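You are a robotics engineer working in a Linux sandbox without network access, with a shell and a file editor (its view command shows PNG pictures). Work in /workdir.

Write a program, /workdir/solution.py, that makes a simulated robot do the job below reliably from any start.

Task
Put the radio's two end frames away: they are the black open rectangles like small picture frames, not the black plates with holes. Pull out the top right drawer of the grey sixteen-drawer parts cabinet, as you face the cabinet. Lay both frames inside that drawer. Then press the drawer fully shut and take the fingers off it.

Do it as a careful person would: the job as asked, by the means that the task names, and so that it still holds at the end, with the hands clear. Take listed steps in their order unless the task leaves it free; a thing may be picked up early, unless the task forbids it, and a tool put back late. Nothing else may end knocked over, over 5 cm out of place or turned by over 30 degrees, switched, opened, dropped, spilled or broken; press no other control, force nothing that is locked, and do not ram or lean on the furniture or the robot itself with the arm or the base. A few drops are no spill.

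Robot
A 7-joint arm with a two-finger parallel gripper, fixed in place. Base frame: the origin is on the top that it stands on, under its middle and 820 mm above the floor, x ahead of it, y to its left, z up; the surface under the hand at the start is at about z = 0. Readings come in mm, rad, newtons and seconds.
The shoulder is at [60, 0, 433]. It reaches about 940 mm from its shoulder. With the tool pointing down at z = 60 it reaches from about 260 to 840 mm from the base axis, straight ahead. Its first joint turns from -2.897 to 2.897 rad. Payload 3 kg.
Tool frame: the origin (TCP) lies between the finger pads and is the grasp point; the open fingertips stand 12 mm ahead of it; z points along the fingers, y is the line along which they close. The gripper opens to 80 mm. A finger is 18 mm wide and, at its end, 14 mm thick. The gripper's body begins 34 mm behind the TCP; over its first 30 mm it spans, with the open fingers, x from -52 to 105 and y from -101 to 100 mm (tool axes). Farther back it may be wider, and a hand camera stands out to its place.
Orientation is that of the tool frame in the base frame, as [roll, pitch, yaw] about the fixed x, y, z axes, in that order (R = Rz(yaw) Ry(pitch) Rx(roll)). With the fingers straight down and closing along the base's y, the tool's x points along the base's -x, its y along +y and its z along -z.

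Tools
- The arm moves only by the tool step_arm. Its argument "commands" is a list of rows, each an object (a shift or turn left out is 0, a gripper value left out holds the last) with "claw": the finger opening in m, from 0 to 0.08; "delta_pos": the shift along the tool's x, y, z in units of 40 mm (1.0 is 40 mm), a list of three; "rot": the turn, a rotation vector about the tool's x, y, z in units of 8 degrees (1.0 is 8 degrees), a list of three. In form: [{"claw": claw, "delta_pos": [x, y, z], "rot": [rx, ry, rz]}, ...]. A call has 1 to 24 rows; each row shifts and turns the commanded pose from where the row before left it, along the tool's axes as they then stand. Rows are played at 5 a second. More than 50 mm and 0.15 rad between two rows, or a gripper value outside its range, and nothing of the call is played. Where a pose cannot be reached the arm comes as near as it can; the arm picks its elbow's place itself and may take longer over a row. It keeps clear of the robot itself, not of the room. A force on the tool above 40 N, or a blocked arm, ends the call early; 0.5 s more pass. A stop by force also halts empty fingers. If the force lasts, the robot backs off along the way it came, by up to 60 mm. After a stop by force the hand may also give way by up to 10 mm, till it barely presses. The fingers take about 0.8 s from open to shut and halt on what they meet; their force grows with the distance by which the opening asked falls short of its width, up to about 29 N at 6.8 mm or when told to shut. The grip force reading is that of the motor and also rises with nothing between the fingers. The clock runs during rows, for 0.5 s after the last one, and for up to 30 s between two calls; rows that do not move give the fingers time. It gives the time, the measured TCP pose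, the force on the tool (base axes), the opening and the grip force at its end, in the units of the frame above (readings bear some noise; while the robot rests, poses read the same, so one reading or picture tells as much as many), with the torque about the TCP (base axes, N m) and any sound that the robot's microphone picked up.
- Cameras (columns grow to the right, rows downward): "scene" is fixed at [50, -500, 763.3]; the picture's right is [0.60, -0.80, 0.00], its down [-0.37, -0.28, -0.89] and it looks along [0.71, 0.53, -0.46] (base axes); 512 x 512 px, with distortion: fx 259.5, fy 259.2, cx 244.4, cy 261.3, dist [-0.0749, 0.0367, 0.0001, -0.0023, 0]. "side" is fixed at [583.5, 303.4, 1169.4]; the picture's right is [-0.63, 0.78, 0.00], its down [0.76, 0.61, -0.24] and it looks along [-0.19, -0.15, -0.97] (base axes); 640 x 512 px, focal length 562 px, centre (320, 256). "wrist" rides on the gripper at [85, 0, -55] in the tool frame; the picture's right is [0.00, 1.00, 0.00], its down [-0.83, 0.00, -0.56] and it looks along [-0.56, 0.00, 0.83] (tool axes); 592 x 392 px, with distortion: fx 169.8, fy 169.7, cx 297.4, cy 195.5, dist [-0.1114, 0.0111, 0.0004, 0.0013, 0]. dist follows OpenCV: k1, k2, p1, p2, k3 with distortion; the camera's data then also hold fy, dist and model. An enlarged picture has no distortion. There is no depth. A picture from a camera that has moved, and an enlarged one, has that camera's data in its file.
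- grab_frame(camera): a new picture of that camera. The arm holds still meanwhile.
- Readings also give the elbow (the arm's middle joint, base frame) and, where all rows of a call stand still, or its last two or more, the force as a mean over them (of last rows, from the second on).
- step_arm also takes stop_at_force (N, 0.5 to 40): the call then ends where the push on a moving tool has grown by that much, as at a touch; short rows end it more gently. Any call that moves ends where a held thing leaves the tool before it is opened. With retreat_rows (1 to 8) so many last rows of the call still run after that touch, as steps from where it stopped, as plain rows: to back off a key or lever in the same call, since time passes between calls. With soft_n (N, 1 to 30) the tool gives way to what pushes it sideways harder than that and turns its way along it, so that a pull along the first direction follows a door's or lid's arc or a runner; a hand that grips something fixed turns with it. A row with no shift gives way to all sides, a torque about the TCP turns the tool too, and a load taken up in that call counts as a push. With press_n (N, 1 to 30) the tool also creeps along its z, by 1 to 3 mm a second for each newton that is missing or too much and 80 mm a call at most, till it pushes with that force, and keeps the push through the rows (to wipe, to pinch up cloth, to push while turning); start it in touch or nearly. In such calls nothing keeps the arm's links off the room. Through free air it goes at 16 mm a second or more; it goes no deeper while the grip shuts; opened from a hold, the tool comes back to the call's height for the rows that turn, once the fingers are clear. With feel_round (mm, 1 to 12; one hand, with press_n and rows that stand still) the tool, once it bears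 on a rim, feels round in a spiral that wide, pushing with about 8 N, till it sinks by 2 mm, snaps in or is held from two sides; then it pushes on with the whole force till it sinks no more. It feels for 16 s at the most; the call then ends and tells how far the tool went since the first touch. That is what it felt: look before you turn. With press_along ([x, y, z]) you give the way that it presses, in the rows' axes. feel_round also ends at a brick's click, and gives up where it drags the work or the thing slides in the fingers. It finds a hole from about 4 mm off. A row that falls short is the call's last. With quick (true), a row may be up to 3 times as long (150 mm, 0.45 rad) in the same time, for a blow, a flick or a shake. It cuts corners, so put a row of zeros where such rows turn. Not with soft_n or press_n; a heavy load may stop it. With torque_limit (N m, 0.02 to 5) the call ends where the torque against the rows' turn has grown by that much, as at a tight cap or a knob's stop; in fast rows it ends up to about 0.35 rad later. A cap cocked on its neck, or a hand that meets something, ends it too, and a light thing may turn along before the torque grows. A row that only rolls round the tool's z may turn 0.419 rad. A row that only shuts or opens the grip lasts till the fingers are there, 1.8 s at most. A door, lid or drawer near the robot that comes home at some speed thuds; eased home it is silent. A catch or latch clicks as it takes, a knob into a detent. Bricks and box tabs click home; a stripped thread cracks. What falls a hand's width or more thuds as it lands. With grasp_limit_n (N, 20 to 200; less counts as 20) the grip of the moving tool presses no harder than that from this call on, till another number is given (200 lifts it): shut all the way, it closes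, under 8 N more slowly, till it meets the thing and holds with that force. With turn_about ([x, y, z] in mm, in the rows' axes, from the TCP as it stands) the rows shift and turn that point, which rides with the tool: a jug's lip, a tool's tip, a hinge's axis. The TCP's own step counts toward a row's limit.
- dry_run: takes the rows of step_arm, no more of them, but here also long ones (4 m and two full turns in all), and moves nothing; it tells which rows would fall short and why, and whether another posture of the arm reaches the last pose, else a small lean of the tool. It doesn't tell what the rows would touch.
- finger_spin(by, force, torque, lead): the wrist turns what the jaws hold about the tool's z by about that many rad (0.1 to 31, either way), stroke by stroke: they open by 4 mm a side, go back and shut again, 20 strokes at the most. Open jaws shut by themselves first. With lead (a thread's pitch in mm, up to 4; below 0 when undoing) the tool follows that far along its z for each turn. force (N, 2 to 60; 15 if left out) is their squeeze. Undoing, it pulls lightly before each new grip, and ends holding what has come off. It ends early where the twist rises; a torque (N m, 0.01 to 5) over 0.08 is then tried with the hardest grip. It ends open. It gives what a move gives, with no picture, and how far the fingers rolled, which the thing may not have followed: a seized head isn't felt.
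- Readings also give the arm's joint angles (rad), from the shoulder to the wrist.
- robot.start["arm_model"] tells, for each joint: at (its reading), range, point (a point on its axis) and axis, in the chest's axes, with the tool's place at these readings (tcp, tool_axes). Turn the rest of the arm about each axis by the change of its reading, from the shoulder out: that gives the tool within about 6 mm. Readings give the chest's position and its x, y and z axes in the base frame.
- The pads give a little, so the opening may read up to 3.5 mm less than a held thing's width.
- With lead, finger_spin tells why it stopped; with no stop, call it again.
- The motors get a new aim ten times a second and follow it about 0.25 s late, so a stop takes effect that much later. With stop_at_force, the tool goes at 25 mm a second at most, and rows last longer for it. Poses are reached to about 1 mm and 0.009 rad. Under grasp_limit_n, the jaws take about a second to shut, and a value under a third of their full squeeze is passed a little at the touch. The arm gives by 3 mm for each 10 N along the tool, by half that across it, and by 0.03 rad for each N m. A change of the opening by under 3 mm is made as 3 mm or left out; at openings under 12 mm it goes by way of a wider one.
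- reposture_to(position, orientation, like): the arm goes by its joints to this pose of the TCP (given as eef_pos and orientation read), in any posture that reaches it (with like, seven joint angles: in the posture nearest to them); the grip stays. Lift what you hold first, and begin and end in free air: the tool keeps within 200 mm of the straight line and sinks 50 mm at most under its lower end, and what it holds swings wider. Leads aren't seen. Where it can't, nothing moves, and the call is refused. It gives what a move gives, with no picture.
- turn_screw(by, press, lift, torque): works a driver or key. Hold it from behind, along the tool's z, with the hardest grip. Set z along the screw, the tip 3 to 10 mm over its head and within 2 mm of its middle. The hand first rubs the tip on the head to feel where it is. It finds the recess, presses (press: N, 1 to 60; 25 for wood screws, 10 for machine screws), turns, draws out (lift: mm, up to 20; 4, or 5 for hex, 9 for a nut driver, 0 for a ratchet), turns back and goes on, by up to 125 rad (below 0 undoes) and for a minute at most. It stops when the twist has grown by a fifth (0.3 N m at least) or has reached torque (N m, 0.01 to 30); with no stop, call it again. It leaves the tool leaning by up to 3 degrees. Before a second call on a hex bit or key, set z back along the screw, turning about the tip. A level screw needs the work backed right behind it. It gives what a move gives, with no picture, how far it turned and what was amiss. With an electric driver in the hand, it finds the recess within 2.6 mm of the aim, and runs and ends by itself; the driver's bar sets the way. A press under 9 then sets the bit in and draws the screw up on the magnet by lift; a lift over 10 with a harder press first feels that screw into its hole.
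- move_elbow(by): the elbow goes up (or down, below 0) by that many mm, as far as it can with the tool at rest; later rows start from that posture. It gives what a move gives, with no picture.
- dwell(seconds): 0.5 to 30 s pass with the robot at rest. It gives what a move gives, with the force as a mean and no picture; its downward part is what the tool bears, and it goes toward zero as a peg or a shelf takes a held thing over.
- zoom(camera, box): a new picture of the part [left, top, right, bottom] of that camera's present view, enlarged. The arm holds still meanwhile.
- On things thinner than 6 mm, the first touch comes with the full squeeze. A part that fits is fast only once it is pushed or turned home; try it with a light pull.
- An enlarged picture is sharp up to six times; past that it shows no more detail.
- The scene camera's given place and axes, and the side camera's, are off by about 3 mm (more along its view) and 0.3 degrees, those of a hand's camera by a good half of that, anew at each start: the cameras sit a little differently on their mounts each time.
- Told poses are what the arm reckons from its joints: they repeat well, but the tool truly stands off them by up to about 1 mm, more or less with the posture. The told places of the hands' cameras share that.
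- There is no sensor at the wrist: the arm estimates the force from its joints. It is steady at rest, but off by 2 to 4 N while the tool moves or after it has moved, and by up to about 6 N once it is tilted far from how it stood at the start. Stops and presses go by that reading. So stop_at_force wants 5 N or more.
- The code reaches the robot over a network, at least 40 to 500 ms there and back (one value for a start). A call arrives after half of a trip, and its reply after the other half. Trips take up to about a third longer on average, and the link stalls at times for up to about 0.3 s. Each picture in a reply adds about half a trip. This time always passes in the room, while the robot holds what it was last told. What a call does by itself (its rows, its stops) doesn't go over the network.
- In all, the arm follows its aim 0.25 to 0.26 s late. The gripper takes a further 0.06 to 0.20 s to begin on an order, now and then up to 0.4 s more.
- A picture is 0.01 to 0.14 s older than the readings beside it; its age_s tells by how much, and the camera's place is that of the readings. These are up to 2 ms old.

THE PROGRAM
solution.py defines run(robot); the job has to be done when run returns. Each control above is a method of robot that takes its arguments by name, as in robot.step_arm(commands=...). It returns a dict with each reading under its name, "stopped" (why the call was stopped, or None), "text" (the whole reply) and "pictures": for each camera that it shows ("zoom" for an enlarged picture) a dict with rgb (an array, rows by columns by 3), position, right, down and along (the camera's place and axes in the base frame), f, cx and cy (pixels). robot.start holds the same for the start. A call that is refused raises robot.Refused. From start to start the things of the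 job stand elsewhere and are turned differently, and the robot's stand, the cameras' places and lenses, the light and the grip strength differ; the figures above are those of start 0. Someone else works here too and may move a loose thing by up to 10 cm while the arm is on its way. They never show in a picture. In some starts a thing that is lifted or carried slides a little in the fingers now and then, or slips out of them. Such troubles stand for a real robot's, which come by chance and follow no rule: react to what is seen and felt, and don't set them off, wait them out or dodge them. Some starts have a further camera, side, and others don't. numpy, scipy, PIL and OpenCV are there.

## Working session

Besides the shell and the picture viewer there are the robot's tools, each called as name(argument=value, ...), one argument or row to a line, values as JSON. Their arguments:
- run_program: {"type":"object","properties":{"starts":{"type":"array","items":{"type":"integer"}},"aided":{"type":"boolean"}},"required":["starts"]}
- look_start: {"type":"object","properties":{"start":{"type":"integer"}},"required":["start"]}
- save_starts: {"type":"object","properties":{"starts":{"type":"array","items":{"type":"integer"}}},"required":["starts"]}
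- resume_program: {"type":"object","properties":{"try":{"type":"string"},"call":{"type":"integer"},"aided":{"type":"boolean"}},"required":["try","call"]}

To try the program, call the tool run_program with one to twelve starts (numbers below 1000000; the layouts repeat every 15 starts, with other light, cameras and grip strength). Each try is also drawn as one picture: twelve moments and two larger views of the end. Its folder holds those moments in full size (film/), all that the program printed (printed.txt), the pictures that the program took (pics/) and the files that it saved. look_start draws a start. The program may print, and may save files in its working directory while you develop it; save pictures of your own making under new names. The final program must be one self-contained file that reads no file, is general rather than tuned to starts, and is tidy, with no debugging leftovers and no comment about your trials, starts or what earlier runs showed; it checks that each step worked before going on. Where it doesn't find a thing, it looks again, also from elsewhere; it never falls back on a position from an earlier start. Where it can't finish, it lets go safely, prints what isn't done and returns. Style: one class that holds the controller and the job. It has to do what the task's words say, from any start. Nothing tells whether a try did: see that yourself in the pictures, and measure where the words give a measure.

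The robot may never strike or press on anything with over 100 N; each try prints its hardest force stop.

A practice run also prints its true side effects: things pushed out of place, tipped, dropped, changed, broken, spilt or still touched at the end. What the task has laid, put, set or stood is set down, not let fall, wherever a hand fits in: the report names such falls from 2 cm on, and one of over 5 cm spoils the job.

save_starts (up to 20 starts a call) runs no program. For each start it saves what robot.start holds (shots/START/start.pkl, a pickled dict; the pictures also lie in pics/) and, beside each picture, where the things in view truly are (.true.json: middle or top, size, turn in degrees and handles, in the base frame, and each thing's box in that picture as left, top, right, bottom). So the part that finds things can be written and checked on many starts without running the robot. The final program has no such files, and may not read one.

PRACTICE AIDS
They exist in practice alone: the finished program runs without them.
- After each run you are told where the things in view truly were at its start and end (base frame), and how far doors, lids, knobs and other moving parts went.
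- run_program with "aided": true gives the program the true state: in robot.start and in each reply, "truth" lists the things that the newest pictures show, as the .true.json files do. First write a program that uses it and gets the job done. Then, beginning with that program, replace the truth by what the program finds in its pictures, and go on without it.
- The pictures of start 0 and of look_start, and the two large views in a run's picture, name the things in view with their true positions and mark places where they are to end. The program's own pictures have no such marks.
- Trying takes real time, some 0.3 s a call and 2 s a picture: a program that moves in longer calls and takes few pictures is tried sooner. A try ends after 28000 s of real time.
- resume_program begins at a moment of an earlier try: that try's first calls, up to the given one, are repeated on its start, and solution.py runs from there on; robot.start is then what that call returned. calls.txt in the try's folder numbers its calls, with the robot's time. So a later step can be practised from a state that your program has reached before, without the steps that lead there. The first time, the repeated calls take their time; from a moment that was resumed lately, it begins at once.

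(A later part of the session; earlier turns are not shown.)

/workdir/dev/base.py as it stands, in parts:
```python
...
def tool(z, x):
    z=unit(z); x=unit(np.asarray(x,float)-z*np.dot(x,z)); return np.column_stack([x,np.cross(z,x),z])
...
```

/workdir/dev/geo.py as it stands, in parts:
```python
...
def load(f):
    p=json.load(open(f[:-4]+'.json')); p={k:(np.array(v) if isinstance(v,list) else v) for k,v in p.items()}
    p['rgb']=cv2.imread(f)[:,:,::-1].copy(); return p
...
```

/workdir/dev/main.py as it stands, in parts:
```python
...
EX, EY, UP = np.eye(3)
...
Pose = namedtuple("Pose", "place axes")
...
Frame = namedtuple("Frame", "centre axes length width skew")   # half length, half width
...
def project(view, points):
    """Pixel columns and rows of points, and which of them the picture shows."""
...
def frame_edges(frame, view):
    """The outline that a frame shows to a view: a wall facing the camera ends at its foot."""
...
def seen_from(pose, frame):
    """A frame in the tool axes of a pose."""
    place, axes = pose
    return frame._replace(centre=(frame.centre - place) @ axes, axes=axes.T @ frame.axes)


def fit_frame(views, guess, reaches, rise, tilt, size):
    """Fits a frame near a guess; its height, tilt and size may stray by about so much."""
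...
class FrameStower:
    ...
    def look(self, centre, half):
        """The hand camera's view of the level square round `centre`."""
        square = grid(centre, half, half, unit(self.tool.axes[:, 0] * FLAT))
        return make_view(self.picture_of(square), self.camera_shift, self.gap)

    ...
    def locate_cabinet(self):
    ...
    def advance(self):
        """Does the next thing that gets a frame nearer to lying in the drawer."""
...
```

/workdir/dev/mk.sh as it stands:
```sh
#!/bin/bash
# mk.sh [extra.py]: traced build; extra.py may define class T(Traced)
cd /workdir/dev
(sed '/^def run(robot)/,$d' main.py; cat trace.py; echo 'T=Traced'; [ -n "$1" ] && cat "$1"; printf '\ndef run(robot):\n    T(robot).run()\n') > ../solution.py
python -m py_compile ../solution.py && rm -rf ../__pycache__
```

```bash
cd /workdir; for f in exp4 exp5 exp6 exp7 exp8 exp12 exp13; do echo "== $f"; head -40 dev/$f.py | cut -c1-190; done | head -220
```

```text
== exp4
def run(robot):
    a=Arm(robot); a.v=False
    T=robot.start['truth']; a.log['truth']=T; a.log['start']=robot.start['pictures']
    dr=[t for t in T if t['name']=='top right parts cabinet drawer'][0]
    n=unit(dr['axis']); h=np.array(dr['handles'][0]); lat=np.cross(n,UP)
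    for k,az in enumerate((70,35,0)):
        e=head(np.radians(az))
        a.move(e*380+UP*430,tool(-UP,-e))
        a.shot(f's{k}'); a.shot(f'z{k}',[130,20,464,240])
        if k==0: a.shot('fing',[190,200,404,320])
    a.shot('scene',None,'scene')
    fr=[t for t in a.log['z1']['truth'] if t['name']=='end frame']; a.log['frames']=fr
    for k,f in enumerate(fr):
        C=np.array(f['centre']); C[2]=0; e=unit(C); t=np.cross(UP,e); G=tool(-UP,-e)
        for j,(de,dt) in enumerate(((-50,-60),(-50,60),(40,0))):
            a.move(C+e*de+t*dt+UP*190,G); a.shot(f'f{k}_{j}',[150,30,444,226])
        a.move(C+UP*110,G); a.shot(f'c{k}',[220,70,374,180])
    a.move(a.cp*[1,1,0]+UP*380)
    th=np.radians(20); R=tool(-n*np.sin(th)-UP*np.cos(th),n)
    a.move(h+n*70+UP*120+lat*40,R); a.shot('cab0',[190,90,404,250])
    a.move(h+n*60+UP*50,R); a.shot('cab1',[200,110,394,270])
    a.v=True; a.move(h+n*60+UP*150,R)
    a.save()
== exp5
def pitched(e,deg):
    t=np.radians(deg); return tool(e*np.sin(t)-UP*np.cos(t),-e)
SH=np.array([60.,0,0])
def run(robot):
    a=Arm(robot); a.v=False
    T=robot.start['truth']; a.log['truth']=T; a.log['start']=robot.start['pictures']
    dr=[t for t in T if t['name']=='top right parts cabinet drawer'][0]
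    n=unit(dr['axis']); h=np.array(dr['handles'][0]); lat=np.cross(n,UP)
    for k,az in enumerate((70,35,0)):
        e=head(np.radians(az)); p=SH+e*370+UP*500; R=pitched(e,15)
        if k==0:
            o=a.take(robot.reposture_to(position=list(p),orientation=list(Rot.from_matrix(R).as_euler('xyz')),like=[np.radians(az),-0.4,0,2.3,0,1.0,0]))
            a.cp=p; a.cR=R; print(np.round(a.p-p,1),o['joint angles'],o['time'],o['stopped'])
            a.shot('fing',[190,200,404,320])
        else: a.move(p,R)
        a.shot(f's{k}'); a.shot(f'z{k}',[170,40,424,200])
    fr=[t for t in a.log['z1']['truth'] if t['name']=='end frame']; a.log['frames']=fr
    a.move(a.cp,claw=0.02); a.shot('fing2',[240,210,354,300])
    for k,f in enumerate(fr):
        C=np.array(f['centre']); C[2]=0; e=unit(C-SH); t=np.cross(UP,e); G=tool(-UP,-e)
        for j,(de,dt) in enumerate(((20,-30),(20,30),(-30,30))):
            a.move(C+e*de+t*dt+UP*220,G); a.shot(f'f{k}_{j}',[150,15,444,230])
        a.move(C+UP*130+e*35,G); a.shot(f'c{k}',[230,60,364,170])
    a.move(a.cp*[1,1,0]+UP*380)
    R=pitched(-n,20)
    a.move(h+n*70+UP*120+lat*90,R); a.shot('cab0',[190,90,404,250])
    a.move(h+n*60+UP*70,R); a.shot('cab1',[200,110,394,270])
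    a.save()
    if abs(h[1]-365)<.1:
        for q in ([0,0,-30],[0,0,-0.1],[-30,0,0]):
            o=robot.dry_run(commands=[{'delta_pos':q}]); print(o)
== exp6

def run(robot):
    S=FrameStower.__new__(FrameStower); S.robot=robot; S.read(robot.start); S.aim,S.aim_axes=S.at,S.axes
    S.camera_shift=np.zeros(3); S.lens=make_view(robot.grab_frame(camera='wrist')['pictures']['wrist'],S.camera_shift)
    np.set_printoptions(precision=1,suppress=True,linewidth=200)
    r=robot.grab_frame(camera='wrist'); r['pictures']['wrist']['rgb']
    f=min([t for t in r['truth'] if t['name']=='end frame'],key=lambda t:np.linalg.norm(np.array(t['centre'])-S.at))
    fr=level_frame(np.array(f['centre'])+2.5*UP,np.radians(f['yaw']))
    fr,sh=fit_frame([S.look(fr.centre,55)],fr,(8,5,3,1.5),3,.05,1)
    held=fr._replace(centre=(fr.centre-S.at)@S.axes,axes=S.axes.T@fr.axes)
    out=[]
    for k in range(30):
        d=[EY*80,-EY*80][k%2]
        rows=[{'delta_pos':(d@S.axes/40/4).tolist()}]*4
        if k==0: rows=[{'delta_pos':[0,0,-.8]}]*2
        r=robot.step_arm(commands=rows); S.read(r)
        if r['stopped']: print('LOST',k,r['text'][:12],r['text'][-120:]); break
        if k%3==0:
            w=held._replace(centre=S.at+S.axes@held.centre,axes=S.axes@held.axes)
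            g,sh=fit_frame([S.look(w.centre,55)],w,(4,2,1.5),3,.1,.01)
            print(k,S.gap,(g.centre-S.at)@S.axes,Rotation.from_matrix(w.axes.T@g.axes).as_rotvec(degrees=True),round(sh,2))
    robot.dwell(seconds=1)
== exp7

class T(FrameStower):
    drops=0
    def lay_in_drawer(self, grasp, held):
        if self.drops<2:
            self.drops+=1
            self.line(self.aim*FLAT+345*UP); self.set_jaws(25); self.robot.dwell(seconds=1); print('let go')
            return False
        return super().lay_in_drawer(grasp, held)
def run(robot):
    T(robot).run()
== exp8
def tool_pose(model, joints):
    place, axes = np.array(model["tcp"]), np.array(model["tool_axes"]).T
    for angle, at, point, axis in list(zip(joints, model["at"], model["point"], model["axis"]))[::-1]:
        turn = turned((angle - at) * unit(axis))
        place, axes = point + turn @ (place - point), turn @ axes
    return Pose(place, axes)
class T(Traced):
    def rp(self,pose,like):
        angles = Rotation.from_matrix(pose.axes).as_euler("xyz")
        try:
            kw={} if like is None else {'like':[float(v) for v in like]}
            r=self.robot.reposture_to(position=pose.place.tolist(), orientation=angles.tolist(), **kw)
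            print('OK',np.round(pose.place),np.round(r['joint angles'],2),r['time'],r['stopped']); self.arrived(r,pose); self.q=r['joint angles']; return True
        except self.robot.Refused as e:
            print('REF',np.round(pose.place),np.round(like,2),str(e)[:260]); return False
    def run(self):
        st=self.robot.start; q=np.array(st['joint angles'])
        p=survey_pose(45); like=[bearing(p.place-SHOULDER),-0.4,0,2.3,0,1.0,0]
        for ch in ({3:1.7,5:2.0},{3:1.1},{2:0,4:0},{1:-0.3}):
            for k,v in ch.items(): q[k]=v
            place,axes=tool_pose(st['arm_model'],q)
            self.rp(Pose(place+st['chest position'],axes),q)
            if self.rp(p,like): return
== exp12
class Proxy:
    def __init__(s,r): s.r=r; s.Refused=r.Refused; s.start=r.start; s.truth=[]
    def __getattr__(s,n):
        f=getattr(s.r,n)
        def g(**k):
            r=f(**k)
            if n=='zoom' and 'truth' in r: s.truth=[t for t in r['truth'] if t['name']=='end frame']
            return r
        return g
def bar_depth(f): return f.centre@f.axes[:,2]/f.axes[2,2]
class T(Traced):
    def __init__(s,robot): super().__init__(Proxy(robot))
    def probe(s,held,tag):
        place,axes=s.tool
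        e=held._replace(centre=place+axes@held.centre,axes=axes@held.axes)
        seen,share=fit_frame([s.look(e.centre,55)],e,(6,3,1.5),3,0.06,0.1); seen=seen_from(s.tool,seen)
        t=min(s.robot.truth,key=lambda t:np.linalg.norm(np.array(t['centre'])-place))
        s.p(tag,'%.2f'%share,'c',seen.centre[2],'bar',bar_depth(seen),'tilt',np.degrees(np.arccos(-seen.axes[2,2])),'true',place[2]-t['centre'][2]-2.5,t.get('tilt'))
    def pick(s,frame,grasp):
        held=super().pick(frame,grasp)
        if held:
            s.p('bar',bar_depth(held),'z',s.tool.place[2]-20); s.probe(held,'\n  lifted')
        return held
    def check_hold(s,held):
        s.probe(held,'\n  150'); s.line(s.aim.place-40*UP+30*heading(s.cabinet[3]+np.pi/2)); s.probe(held,'\n  110'); s.line(s.aim.place+40*UP-30*heading(s.cabinet[3]+np.pi/2))
        return super().check_hold(held)
== exp13
class T(Traced):
    def tr(s):
        r=s.robot.zoom(camera='wrist',box=[100,20,500,330])
        return [(t['centre'],t.get('turn') or t.get('yaw')) for t in r['truth'] if t['name']=='end frame' and np.linalg.norm(np.array(t['centre'])-s.tool.place)<200]
    def run(s):
        s.locate_cabinet(); out=heading(s.cabinet[3]); right=np.cross(UP,out)
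        s.sightings=[(2,s.cabinet_point(23,467,5))]
        for lean,press,d in ((20,6,1),(20,12,-1),(0,8,1),(20,0,-1)):
            f,g=s.find_frame(); way=d*right
            cs=[f.centre+f.axes@[a*38,b*18.5,0] for a in (-1,1) for b in (-1,1)]
            c=max(cs,key=lambda c:c@way); axes=tool_axes(way,np.radians(lean))
            tcp=c-axes@[9*(lean>0),0,12]
            s.set_jaws(0); s.travel(tcp+70*UP,axes); s.line(tcp+30*UP); a=s.tr(); s.ease_to(tcp-4*UP,9); z=s.tool.place[2]-tcp[2]
            if press: ok=s.line(s.aim.place+40*way,step=5,press_n=press,press_along=(-UP@axes).tolist())
            else: s.line(s.aim.place-1*UP); ok=s.line(s.aim.place+40*way,step=5,stop_at_force=20)
            z2=s.tool.place[2]-tcp[2]
            s.line(s.tool.place+50*UP); s.p('\n',lean,press,ok,z,z2,40*way,a,s.tr()); s.note(f.centre+40*way,2)
```

View /workdir/runs/036_start97/film.png

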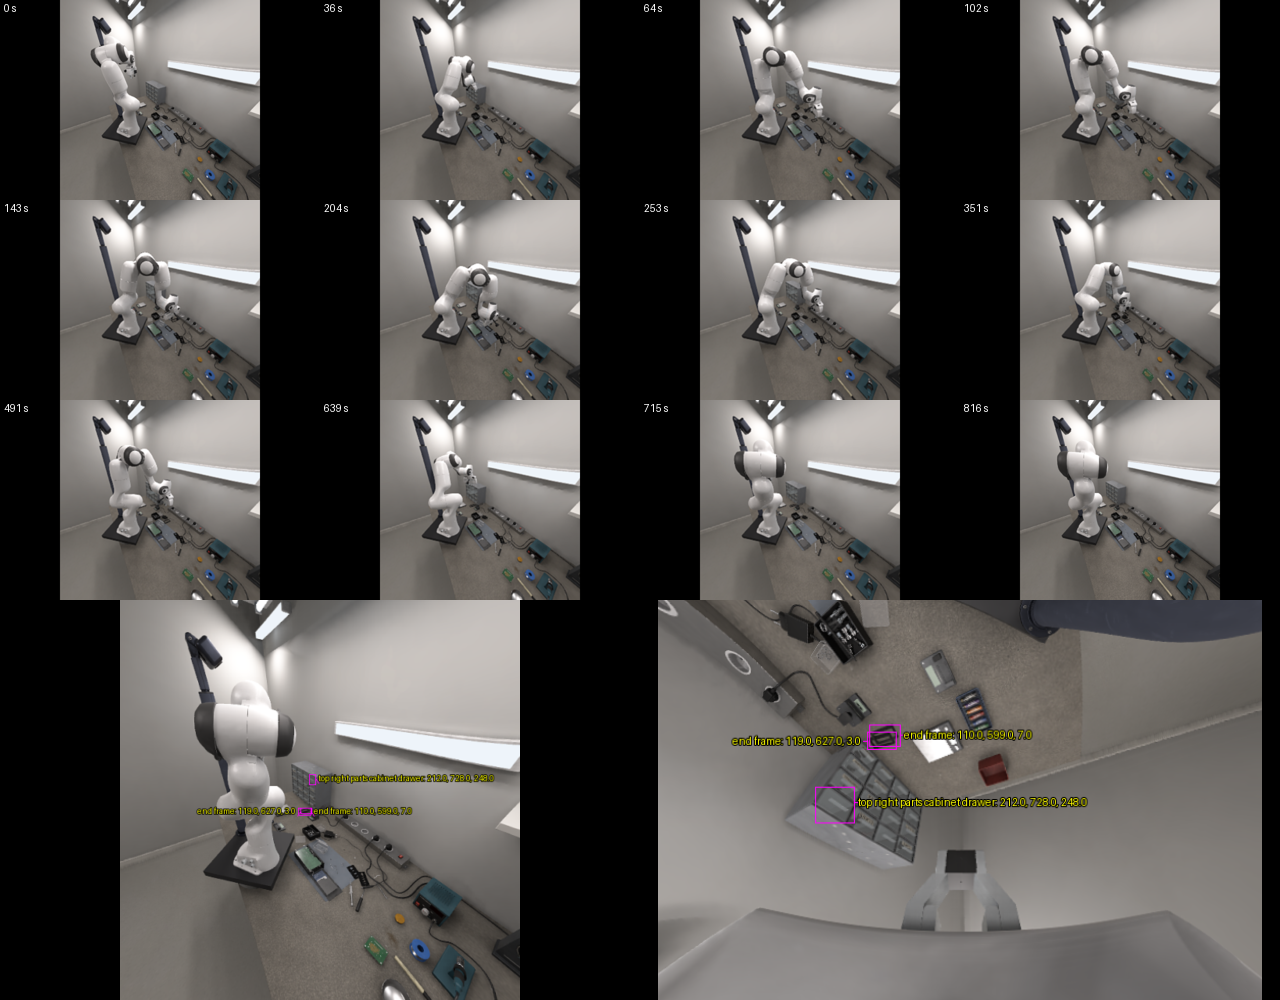

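```bash
cd /workdir; ls runs/036_start97/pics | head -30; ls runs/036_start97/pics | wc -l; sed -n 40,135p runs/036_start97/calls.txt | tr '\n' ';'; cat dev/mont.py
```

```text
000_scene.json
000_scene.png
000_side.json
000_side.png
000_wrist.json
000_wrist.png
004_zoom.json
004_zoom.png
006_zoom.json
006_zoom.png
007_wrist.json
007_wrist.png
010_zoom.json
010_zoom.png
011_wrist.json
011_wrist.png
014_zoom.json
014_zoom.png
015_wrist.json
015_wrist.png
019_zoom.json
019_zoom.png
021_zoom.json
021_zoom.png
037_zoom.json
037_zoom.png
041_zoom.json
041_zoom.png
043_zoom.json
043_zoom.png
296
40 70.0 s step_arm;41 70.1 s zoom;42 71.2 s step_arm;43 73.7 s step_arm;44 77.0 s step_arm;45 77.9 s step_arm;46 79.7 s step_arm;47 84.1 s step_arm;48 84.2 s zoom;49 88.1 s step_arm;50 89.3 s step_arm;51 91.3 s step_arm;52 94.1 s step_arm;53 95.1 s step_arm;54 96.9 s step_arm;55 98.2 s step_arm;56 101.8 s step_arm;57 101.9 s zoom;58 103.1 s step_arm;59 103.2 s zoom;60 104.5 s step_arm;61 104.5 s zoom;62 107.7 s zoom;63 108.8 s step_arm;64 112.4 s step_arm;65 114.5 s step_arm;66 114.6 s zoom;67 115.6 s step_arm;68 119.0 s step_arm;69 121.7 s step_arm;70 122.6 s step_arm;71 124.4 s step_arm;72 128.8 s step_arm;73 128.9 s zoom;74 132.6 s step_arm;75 133.8 s step_arm;76 135.8 s step_arm;77 138.4 s step_arm;78 139.9 s step_arm;79 141.7 s step_arm;80 143.0 s step_arm;81 146.6 s step_arm;82 146.7 s zoom;83 147.9 s step_arm;84 148.0 s zoom;85 149.2 s step_arm;86 149.3 s zoom;87 152.4 s zoom;88 154.0 s step_arm;89 157.6 s step_arm;90 158.9 s step_arm;91 158.9 s zoom;92 160.0 s step_arm;93 162.6 s step_arm;94 165.6 s step_arm;95 166.6 s step_arm;96 168.3 s step_arm;97 172.7 s step_arm;98 172.8 s zoom;99 176.6 s step_arm;100 177.8 s step_arm;101 179.8 s step_arm;102 182.4 s step_arm;103 183.4 s step_arm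;104 185.2 s step_arm;105 186.5 s step_arm;106 190.1 s step_arm;107 190.2 s zoom;108 191.4 s step_arm;109 191.5 s zoom;110 192.7 s step_arm;111 192.8 s zoom;112 195.9 s zoom;113 197.7 s step_arm;114 201.2 s step_arm;115 202.6 s step_arm;116 202.7 s zoom;117 203.8 s step_arm;118 206.4 s step_arm;119 208.9 s step_arm;120 209.9 s step_arm;121 211.7 s step_arm;122 214.2 s step_arm;123 215.4 s step_arm;124 217.4 s step_arm;125 217.5 s zoom;126 218.7 s step_arm;127 218.9 s zoom;128 220.1 s step_arm;129 220.2 s zoom;130 223.3 s zoom;131 225.1 s step_arm;132 226.4 s step_arm;133 227.6 s step_arm;134 227.7 s zoom;135 228.8 s step_arm;import sys,cv2,numpy as np
out,n=sys.argv[1],int(sys.argv[2]); fs=sys.argv[3:]
ims=[cv2.imread(f) for f in fs]
H=max(i.shape[0] for i in ims); W=max(i.shape[1] for i in ims)
T=[]
for f,i in zip(fs,ims):
    t=np.zeros((H,W,3),np.uint8); t[:i.shape[0],:i.shape[1]]=i; cv2.putText(t,f[-32:],(3,14),0,0.45,(0,255,255),1); T.append(t)
while len(T)%n: T.append(np.zeros((H,W,3),np.uint8))
cv2.imwrite(out,np.vstack([np.hstack(T[k:k+n]) for k in range(0,len(T),n)]))
```

```bash
cd /workdir; python dev/mont.py dev/m.png 3 runs/036_start97/pics/{041,048,066,073,091,098}_zoom.png; python - <<'E'
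import cv2
i=cv2.imread('/workdir/dev/m.png'); print(i.shape); cv2.imwrite('/workdir/dev/m.png',cv2.resize(i,None,fx=0.7,fy=0.7,interpolation=cv2.INTER_AREA))
E
```

```text
(748, 1886, 3)[ WARN:0@0.020] global loadsave.cpp:275 findDecoder imread_('runs/036_start97/pics/048_zoom.png'): can't open/read file: check file path/integrity
[ WARN:0@0.020] global loadsave.cpp:275 findDecoder imread_('runs/036_start97/pics/066_zoom.png'): can't open/read file: check file path/integrity
[ WARN:0@0.029] global loadsave.cpp:275 findDecoder imread_('runs/036_start97/pics/091_zoom.png'): can't open/read file: check file path/integrity
[ WARN:0@0.029] global loadsave.cpp:275 findDecoder imread_('runs/036_start97/pics/098_zoom.png'): can't open/read file: check file path/integrity
Traceback (most recent call last):
  File "/workdir/dev/mont.py", line 4, in <module>
    H=max(i.shape[0] for i in ims); W=max(i.shape[1] for i in ims)
  File "/workdir/dev/mont.py", line 4, in <genexpr>
    H=max(i.shape[0] for i in ims); W=max(i.shape[1] for i in ims)
          ^^^^^^^
AttributeError: 'NoneType' object has no attribute 'shape'
```

View /workdir/dev/m.png

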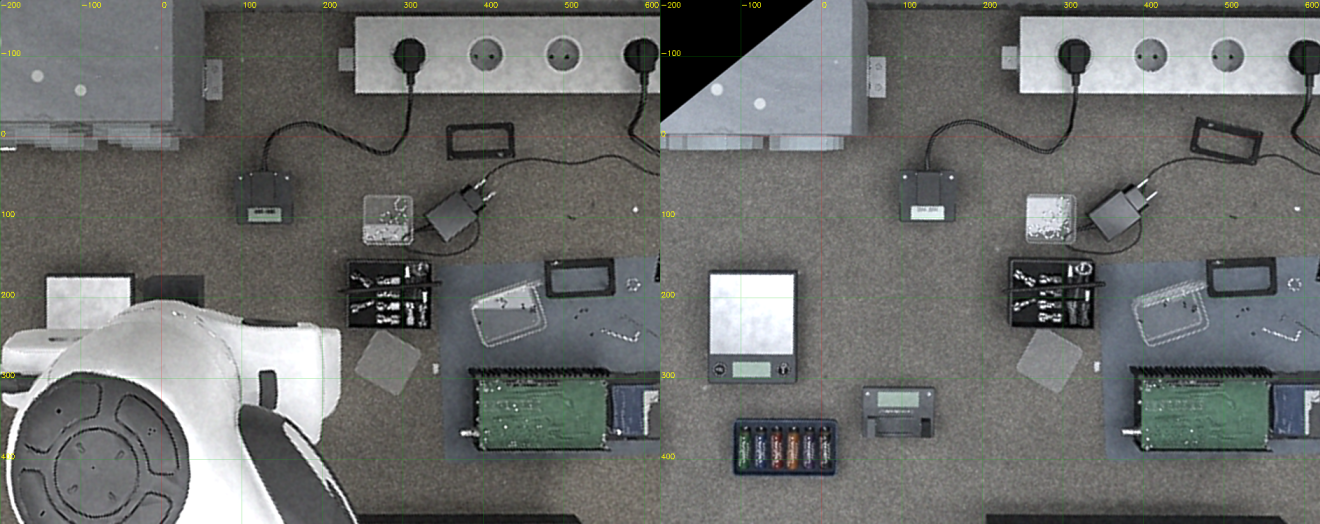

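```bash
cd /workdir; ls runs/036_start97/pics | grep png | sed -n 12,50p | tr '\n' ' '; cat runs/036_start97/pics/041_zoom.json | head -c 600
```

```text
021_zoom.png 037_zoom.png 041_zoom.png 043_zoom.png 045_zoom.png 046_zoom.png 052_zoom.png 061_zoom.png 073_zoom.png 075_zoom.png 077_zoom.png 078_zoom.png 084_zoom.png 093_zoom.png 104_zoom.png 106_zoom.png 108_zoom.png 109_zoom.png 114_zoom.png 123_zoom.png 133_zoom.png 135_zoom.png 138_zoom.png 139_zoom.png 143_zoom.png 154_zoom.png 156_zoom.png 158_zoom.png 159_zoom.png 164_zoom.png 171_zoom.png 173_zoom.png 176_zoom.png 177_zoom.png 181_zoom.png 188_zoom.png 190_zoom.png 192_zoom.png 193_zoom.png {"position": [303.4, 165.1, 285.9], "right": [-0.4753, 0.8799, -0.0001], "down": [0.7281, 0.3933, 0.5614], "along": [0.494, 0.2668, -0.8276], "f": 324.2, "cx": 347.5, "cy": 348.4, "age_s": 0.086}
```

```bash
cd /workdir; python dev/mont.py dev/m.png 4 runs/036_start97/pics/{052,061,084,093,114,123,143,159}_zoom.png; python - <<'E'
import cv2
i=cv2.imread('/workdir/dev/m.png'); print(i.shape); f=1500/i.shape[1]; cv2.imwrite('/workdir/dev/m.png',cv2.resize(i,None,fx=f,fy=f,interpolation=cv2.INTER_AREA))
E
```

```text
(786, 2368, 3)
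```

View /workdir/dev/m.png

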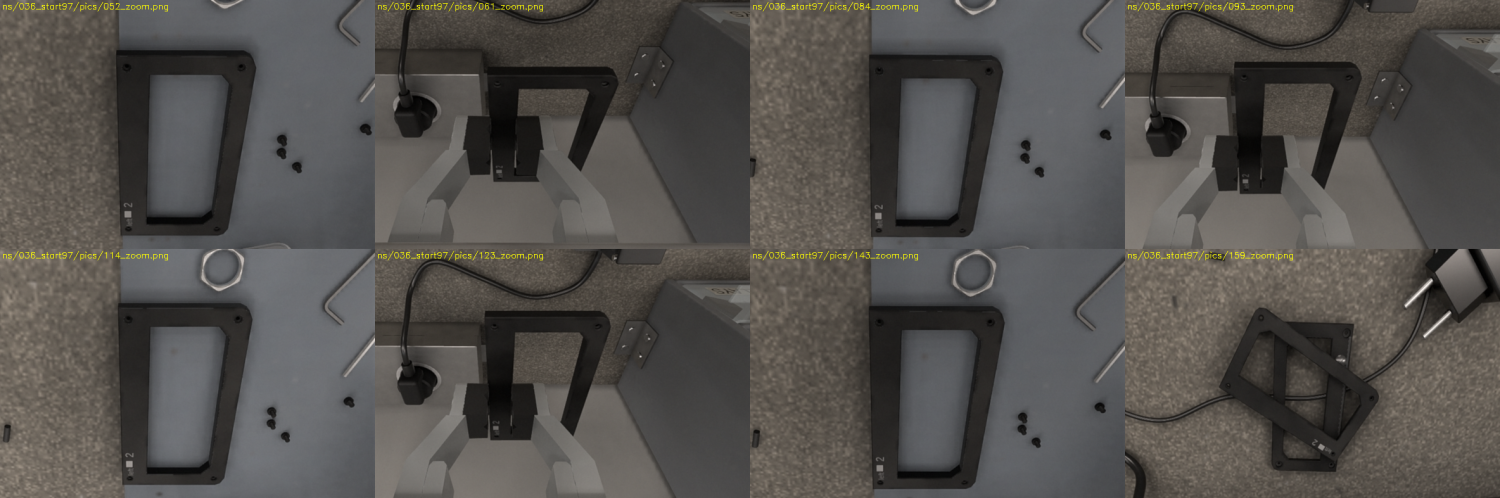

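```bash
cd /workdir; cat > solution.py <<'E'
import numpy as np
def show(robot,tag):
    r=robot.zoom(camera='wrist',box=[200,100,400,330])
    p=np.array(r['eef_pos'])
    t=min([t for t in r['truth'] if t['name']=='end frame'],key=lambda t:np.linalg.norm(np.array(t['centre'])-p))
    print(tag,r['time'],p,'top depth %.1f'%(p[2]-t['centre'][2]-2.5),t.get('tilt'),r['finger_gap'],r['grip_force'],t if tag=='a' else '')
def run(robot):
    show(robot,'a')
    for k in range(3):
        robot.dwell(seconds=3); show(robot,'dwell')
E
```

```text
(no output)
```

resume_program(
  try="036_start97",
  call=47,
  aided=true,
)

```text
start 97: the program crashed; ended at 84 s after 1 calls; force stops 0; side effects: end frame is still touched; picture: runs/037_start97/film.png
truly, at the start (base frame, mm): top right parts cabinet drawer middle [212.0, 728.0, 248.0], slid to 0.0 (shut 0.0, open 125.0); end frame middle [406.0, 185.0, 4.0], turned -42.0 degrees; end frame middle [474.0, 330.0, 5.0], turned -143.0 degrees
truly, at the end (base frame, mm): top right parts cabinet drawer middle [126.0, 642.0, 248.0], slid to 122.1 (shut 0.0, open 125.0); end frame middle [306.0, 539.0, 138.0], turned -135.0 degrees; top right parts cabinet drawer inside top [127.0, 643.0, 231.0], turned -45.0 degrees; end frame middle [474.0, 330.0, 5.0], turned -143.0 degrees; charger's contact lid middle [208.0, 540.0, 67.0], turned to -0.0 degrees (shut 0.0, open 110.0); cell charger cord middle [328.0, 517.0, 12.0]; cell charger plug middle [443.0, 528.0, 36.0], turned -45.0 degrees; AA cell charger middle [200.0, 532.0, 31.0], turned -45.0 degrees; clear nut tub middle [288.0, 407.0, 12.0], turned -46.0 degrees; thin hex nut middle [312.0, 407.0, 2.0], turned 22.0 degrees; thin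 hex nut middle [288.0, 407.0, 2.0], turned 5.0 degrees; thin hex nut middle [264.0, 408.0, 2.0], turned 39.0 degrees; thin hex nut middle [300.0, 394.0, 2.0], turned -29.0 degrees; thin hex nut middle [275.0, 394.0, 2.0], turned -12.0 degrees; thin hex nut middle [288.0, 381.0, 2.0], turned -46.0 degrees; quartz crystal middle [182.0, 679.0, 160.0], turned -49.0 degrees
truly, parts that move: top right parts cabinet drawer slides from 0 (shut) to 125 (open) mm: 0 at the start, 0 to 122.1 on the way, 122.1 at the end; clear screw box lid turns from 0 (shut) to 175 (open) degrees: 95 at the start, 95 to 95 on the way, 95 at the end; top third parts cabinet drawer slides from 0 (shut) to 125 (open) mm: 0 at the start, 0 to 0 on the way, 0 at the end; top second parts cabinet drawer slides from 0 (shut) to 125 (open) mm: 0 at the start, 0 to 0 on the way, 0 at the end; second third parts cabinet drawer slides from 0 (shut) to 125 (open) mm: 0 at the start, 0 to 0 on the way, 0 at the end; second right parts cabinet drawer slides from 0 (shut) to 125 (open) mm: 0 at the start, 0 to 0 on the way, 0 at the end; second second parts cabinet drawer slides from 0 (shut) to 125 (open) mm: 0 at the start, 0 to 0 on the way, 0 at the end; top left parts cabinet drawer slides from 0 (shut) to 125 (open) mm: 0 at the start, 0 to 0 on the way, 0 at the end
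Traceback (most recent call last):
  File "solution.py", line 8, in run
    show(robot,'a')
    ~~~~^^^^^^^^^^^
  File "solution.py", line 4, in show
    p=np.array(r['eef_pos'])
               ~^^^^^^^^^^^
KeyError: 'eef_pos'
```

```bash
cd /workdir; cat runs/036_start97/pics/061_zoom.json; echo; ls runs/034_start97/pics | grep png | sed -n 12,22p | tr '\n' ' '; cat > dev/exp14.py <<'E'
class Proxy:
    def __init__(s,r): s.r=r; s.Refused=r.Refused; s.start=r.start; s.truth=[]
    def __getattr__(s,n):
        f=getattr(s.r,n)
        def g(**k):
            r=f(**k)
            if n=='zoom' and 'truth' in r: s.truth=[t for t in r['truth'] if t['name']=='end frame']
            return r
        return g
import pickle
class T(Traced):
    log=[]
    def __init__(s,robot): super().__init__(Proxy(robot))
    def probe(s,held,tag):
        place,axes=s.tool
        e=held._replace(centre=place+axes@held.centre,axes=axes@held.axes)
        v=s.look(e.centre,55)
        seen,share=fit_frame([v],e,(6,3,1.5),3,0.06,0.1); seen=seen_from(s.tool,seen)
        t=min(s.robot.truth,key=lambda t:np.linalg.norm(np.array(t['centre'])-place))
        s.p(tag,'%.2f'%share,seen.centre[2],'t%.0f'%np.degrees(np.arccos(-seen.axes[2,2])),'true',place[2]-t['centre'][2]-2.5,t.get('tilt'))
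        s.log.append(dict(tag=tag,view=v,held=tuple(held),tool=tuple(s.tool),truth=t,shift=s.camera_shift,gap=s.gap))
    def pick(s,frame,grasp):
        held=super().pick(frame,grasp)
        if held:
            s.p('size',np.array(held[2:])); s.probe(held,'lifted')
        return held
    def check_hold(s,held):
        s.probe(held,'150')
        return None
    def put_frames_in(s):
        s.locate_cabinet(); s.p('shift',s.camera_shift); s.opening=1e-3; s.drawer_floor=0
        for k in range(5):
            s.advance()
            if k==2: s.sightings.reverse()
        s.opening=0
        pickle.dump(s.log,open('log.pkl','wb'))
E
dev/mk.sh exp14.py
```

```text
{"position": [251.0, 459.0, 206.0], "right": [-0.7093, 0.7049, 0.0029], "down": [0.584, 0.5854, 0.5623], "along": [0.3947, 0.4006, -0.8269], "f": 381.8, "cx": 203.2, "cy": 70.0, "age_s": 0.077}
021_zoom.png 037_zoom.png 041_zoom.png 043_zoom.png 045_zoom.png 046_zoom.png 052_zoom.png 061_zoom.png 069_zoom.png 071_zoom.png 074_zoom.png 
```

run_program(
  starts=[97],
  aided=true,
)

```text
start 97: the program ran to its end; ended at 259 s after 148 calls; force stops 0; side effects: none; picture: runs/038_start97/film.png
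truly, at the start (base frame, mm): top right parts cabinet drawer middle [212.0, 728.0, 248.0], slid to 0.0 (shut 0.0, open 125.0); end frame middle [406.0, 185.0, 4.0], turned -42.0 degrees; end frame middle [474.0, 330.0, 5.0], turned -143.0 degrees
truly, at the end (base frame, mm): top right parts cabinet drawer middle [212.0, 728.0, 248.0], slid to 0.0 (shut 0.0, open 125.0); end frame middle [349.0, 471.0, 8.0], turned -111.0 degrees; top right parts cabinet drawer inside top [213.0, 729.0, 231.0], turned -45.0 degrees; end frame middle [440.0, 202.0, 3.0], turned -42.0 degrees; charger's contact lid middle [208.0, 540.0, 67.0], turned to -0.0 degrees (shut 0.0, open 110.0); black fineliner middle [232.0, 348.0, 42.0], turned 140.0 degrees; cell charger plug middle [443.0, 528.0, 36.0], turned -45.0 degrees; clear screw box lid middle [325.0, 252.0, 56.0], turned to 95.0 degrees (shut 0.0, open 175.0); clear nut tub middle [288.0, 407.0, 12.0], turned -46.0 degrees; mains adapter middle [353.0, 354.0, 13.0], turned -97.0 degrees; second right parts cabinet drawer middle [212.0, 728.0, 175.0], slid to 0.0 (shut 0.0, open 125.0); cell charger cord middle [328.0, 517.0, 12.0]; thin hex nut middle [312.0, 407.0, 2.0], turned 22.0 degrees; crocodile clip middle [250.0, 335.0, 21.0], turned 46.0 degrees; braided jack plug middle [260.0, 328.0, 21.0], turned 34.0 degrees; crocodile clip middle [262.0, 318.0, 21.0], turned -136.0 degrees
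truly, parts that move: top right parts cabinet drawer slides from 0 (shut) to 125 (open) mm: 0 at the start, 0 to 0 on the way, 0 at the end; clear screw box lid turns from 0 (shut) to 175 (open) degrees: 95 at the start, 95 to 95 on the way, 95 at the end; top third parts cabinet drawer slides from 0 (shut) to 125 (open) mm: 0 at the start, 0 to 0 on the way, 0 at the end; top second parts cabinet drawer slides from 0 (shut) to 125 (open) mm: 0 at the start, 0 to 0 on the way, 0 at the end; second third parts cabinet drawer slides from 0 (shut) to 125 (open) mm: 0 at the start, 0 to 0 on the way, 0 at the end; second right parts cabinet drawer slides from 0 (shut) to 125 (open) mm: 0 at the start, 0 to 0 on the way, 0 at the end; second second parts cabinet drawer slides from 0 (shut) to 125 (open) mm: 0 at the start, 0 to 0 on the way, 0 at the end; top left parts cabinet drawer slides from 0 (shut) to 125 (open) mm: 0 at the start, 0 to 0 on the way, 0 at the end
shift [0.1, -3.6, -3.3] | 
pick [422, 196, 6] c1 w11 7.9 | size [43.0, 23.7, 2.1] | lifted 0.95 9.4 t1 true 7.5 0 | 150 1.00 9.9 t2 true 7.6 0 | found off [406, 186, 5] 0.3 | 
pick [422, 196, 5] c1 w11 8.3 | size [43.1, 23.8, 2.1] | lifted 0.96 9.3 t1 true 7.1 0 | 150 0.85 7.6 t4 true 7.0 0 | found off [406, 186, 6] 0.1 | 
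pick [422, 196, 6] c1 w11 8.0 | size [43.0, 23.8, 2.1] | lifted 0.95 8.9 t2 true 6.8 1 | 150 0.84 9.1 t5 true 9.8 1 | STOP 167.3 [405, 424, 110] stopped in row 7: the held thing left the tool; the commanded pose is  | SHORT [405.1, 424.4, 109.9] [422.0, 195.7, 109.7] | none at [-161, 441, 27] | 
pick [473, 350, 7] c0 w11 5.3 | size [42.3, 22.1, -2.1] | lifted 1.00 6.7 t4 true 5.0 3 | 150 0.91 7.8 t2 true 5.9 1 | found off [349, 472, 9] 4.4 | 
pick [334, 435, 7] c16 w7 None | Not done: 0 of the 2 end frames lie in the drawer.
wrist (108, [6.0, 218.0, 151.0], 0.12) |
```

```bash
cd /workdir; ls runs/038_start97; cat > dev/t27.py <<'E'
import sys,pickle; sys.path.insert(0,'/workdir/dev')
from main import *
np.set_printoptions(precision=1,suppress=True,linewidth=200)
L=pickle.load(open('/workdir/runs/038_start97/log.pkl','rb'))
ims=[]
for e in L:
    held=Frame(*e['held']); tool=Pose(*e['tool']); v=e['view']
    ex=held._replace(centre=tool.place+tool.axes@held.centre,axes=tool.axes@held.axes)
    seen,share=fit_frame([v],ex,(6,3,1.5),3,0.06,0.1); s=seen_from(tool,seen)
    t=(np.array(e['truth']['centre'])+2.5*UP-tool.place)@tool.axes
    print(e['tag'],'held',held.centre,'seen',s.centre,Rotation.from_matrix(s.axes@held.axes.T).as_rotvec(degrees=True),'%.2f'%share,'true',t,e['truth'].get('tilt'),e['gap'])
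    im=cv2.cvtColor(np.uint8(np.clip(v['grey']*1.8,0,255)),cv2.COLOR_GRAY2BGR)
    P=frame_edges(seen,v)[0]; u,w,ok=project(v,P)
    for a,b,o in zip(u,w,ok): cv2.circle(im,(round(a),round(b)),1,(0,255,0) if o else (0,0,255),-1)
    ims.append(cv2.resize(im,(592,392)))
cv2.imwrite('/workdir/dev/m.png',np.vstack([np.hstack(ims[k:k+2]) for k in (0,2,4)]))
E
python dev/t27.py
```

```text
calls.txt
film
film.png
log.pkl
pics
printed.txt
solution.py
lifted held [-5.1 17.9  7.9] seen [-5.3 18.7  9.4] [-1.2  1.1 -0.5] 0.95 true [-5.  17.9  7.6] 0 10.6
150 held [-5.1 17.9  7.9] seen [-4.7 18.8  9.9] [-1.6  1.5 -0.8] 1.00 true [-4.5 17.5  7.6] 0 10.6
lifted held [-5.  18.1  8.3] seen [-5.7 19.2  9.3] [-1.1  1.3 -0.6] 0.96 true [-5.  18.3  7.1] 0 10.6
150 held [-5.  18.1  8.3] seen [-2.6 16.7  7.6] [-2.6  4.  -2.3] 0.85 true [-5.  18.4  7.1] 0 10.6
lifted held [-3.7 18.4  8. ] seen [-3.8 18.5  8.9] [-1.9  0.9 -0.5] 0.95 true [-3.7 17.9  6.8] 1 10.6
150 held [-3.7 18.4  8. ] seen [-0.6 16.4  9.1] [-2.2  4.1 -1.7] 0.84 true [-3.2 17.7  9.8] 1 10.6
lifted held [  9.8 -16.    5.3] seen [  9.4 -16.9   6.7] [1.6 0.1 0.7] 1.00 true [ 10.  -16.4   5. ] 3 10.9
150 held [  9.8 -16.    5.3] seen [  9.9 -17.    7.8] [ 1.3 -2.2  0.5] 0.91 true [  9.5 -17.    5.9] 1 10.6
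```

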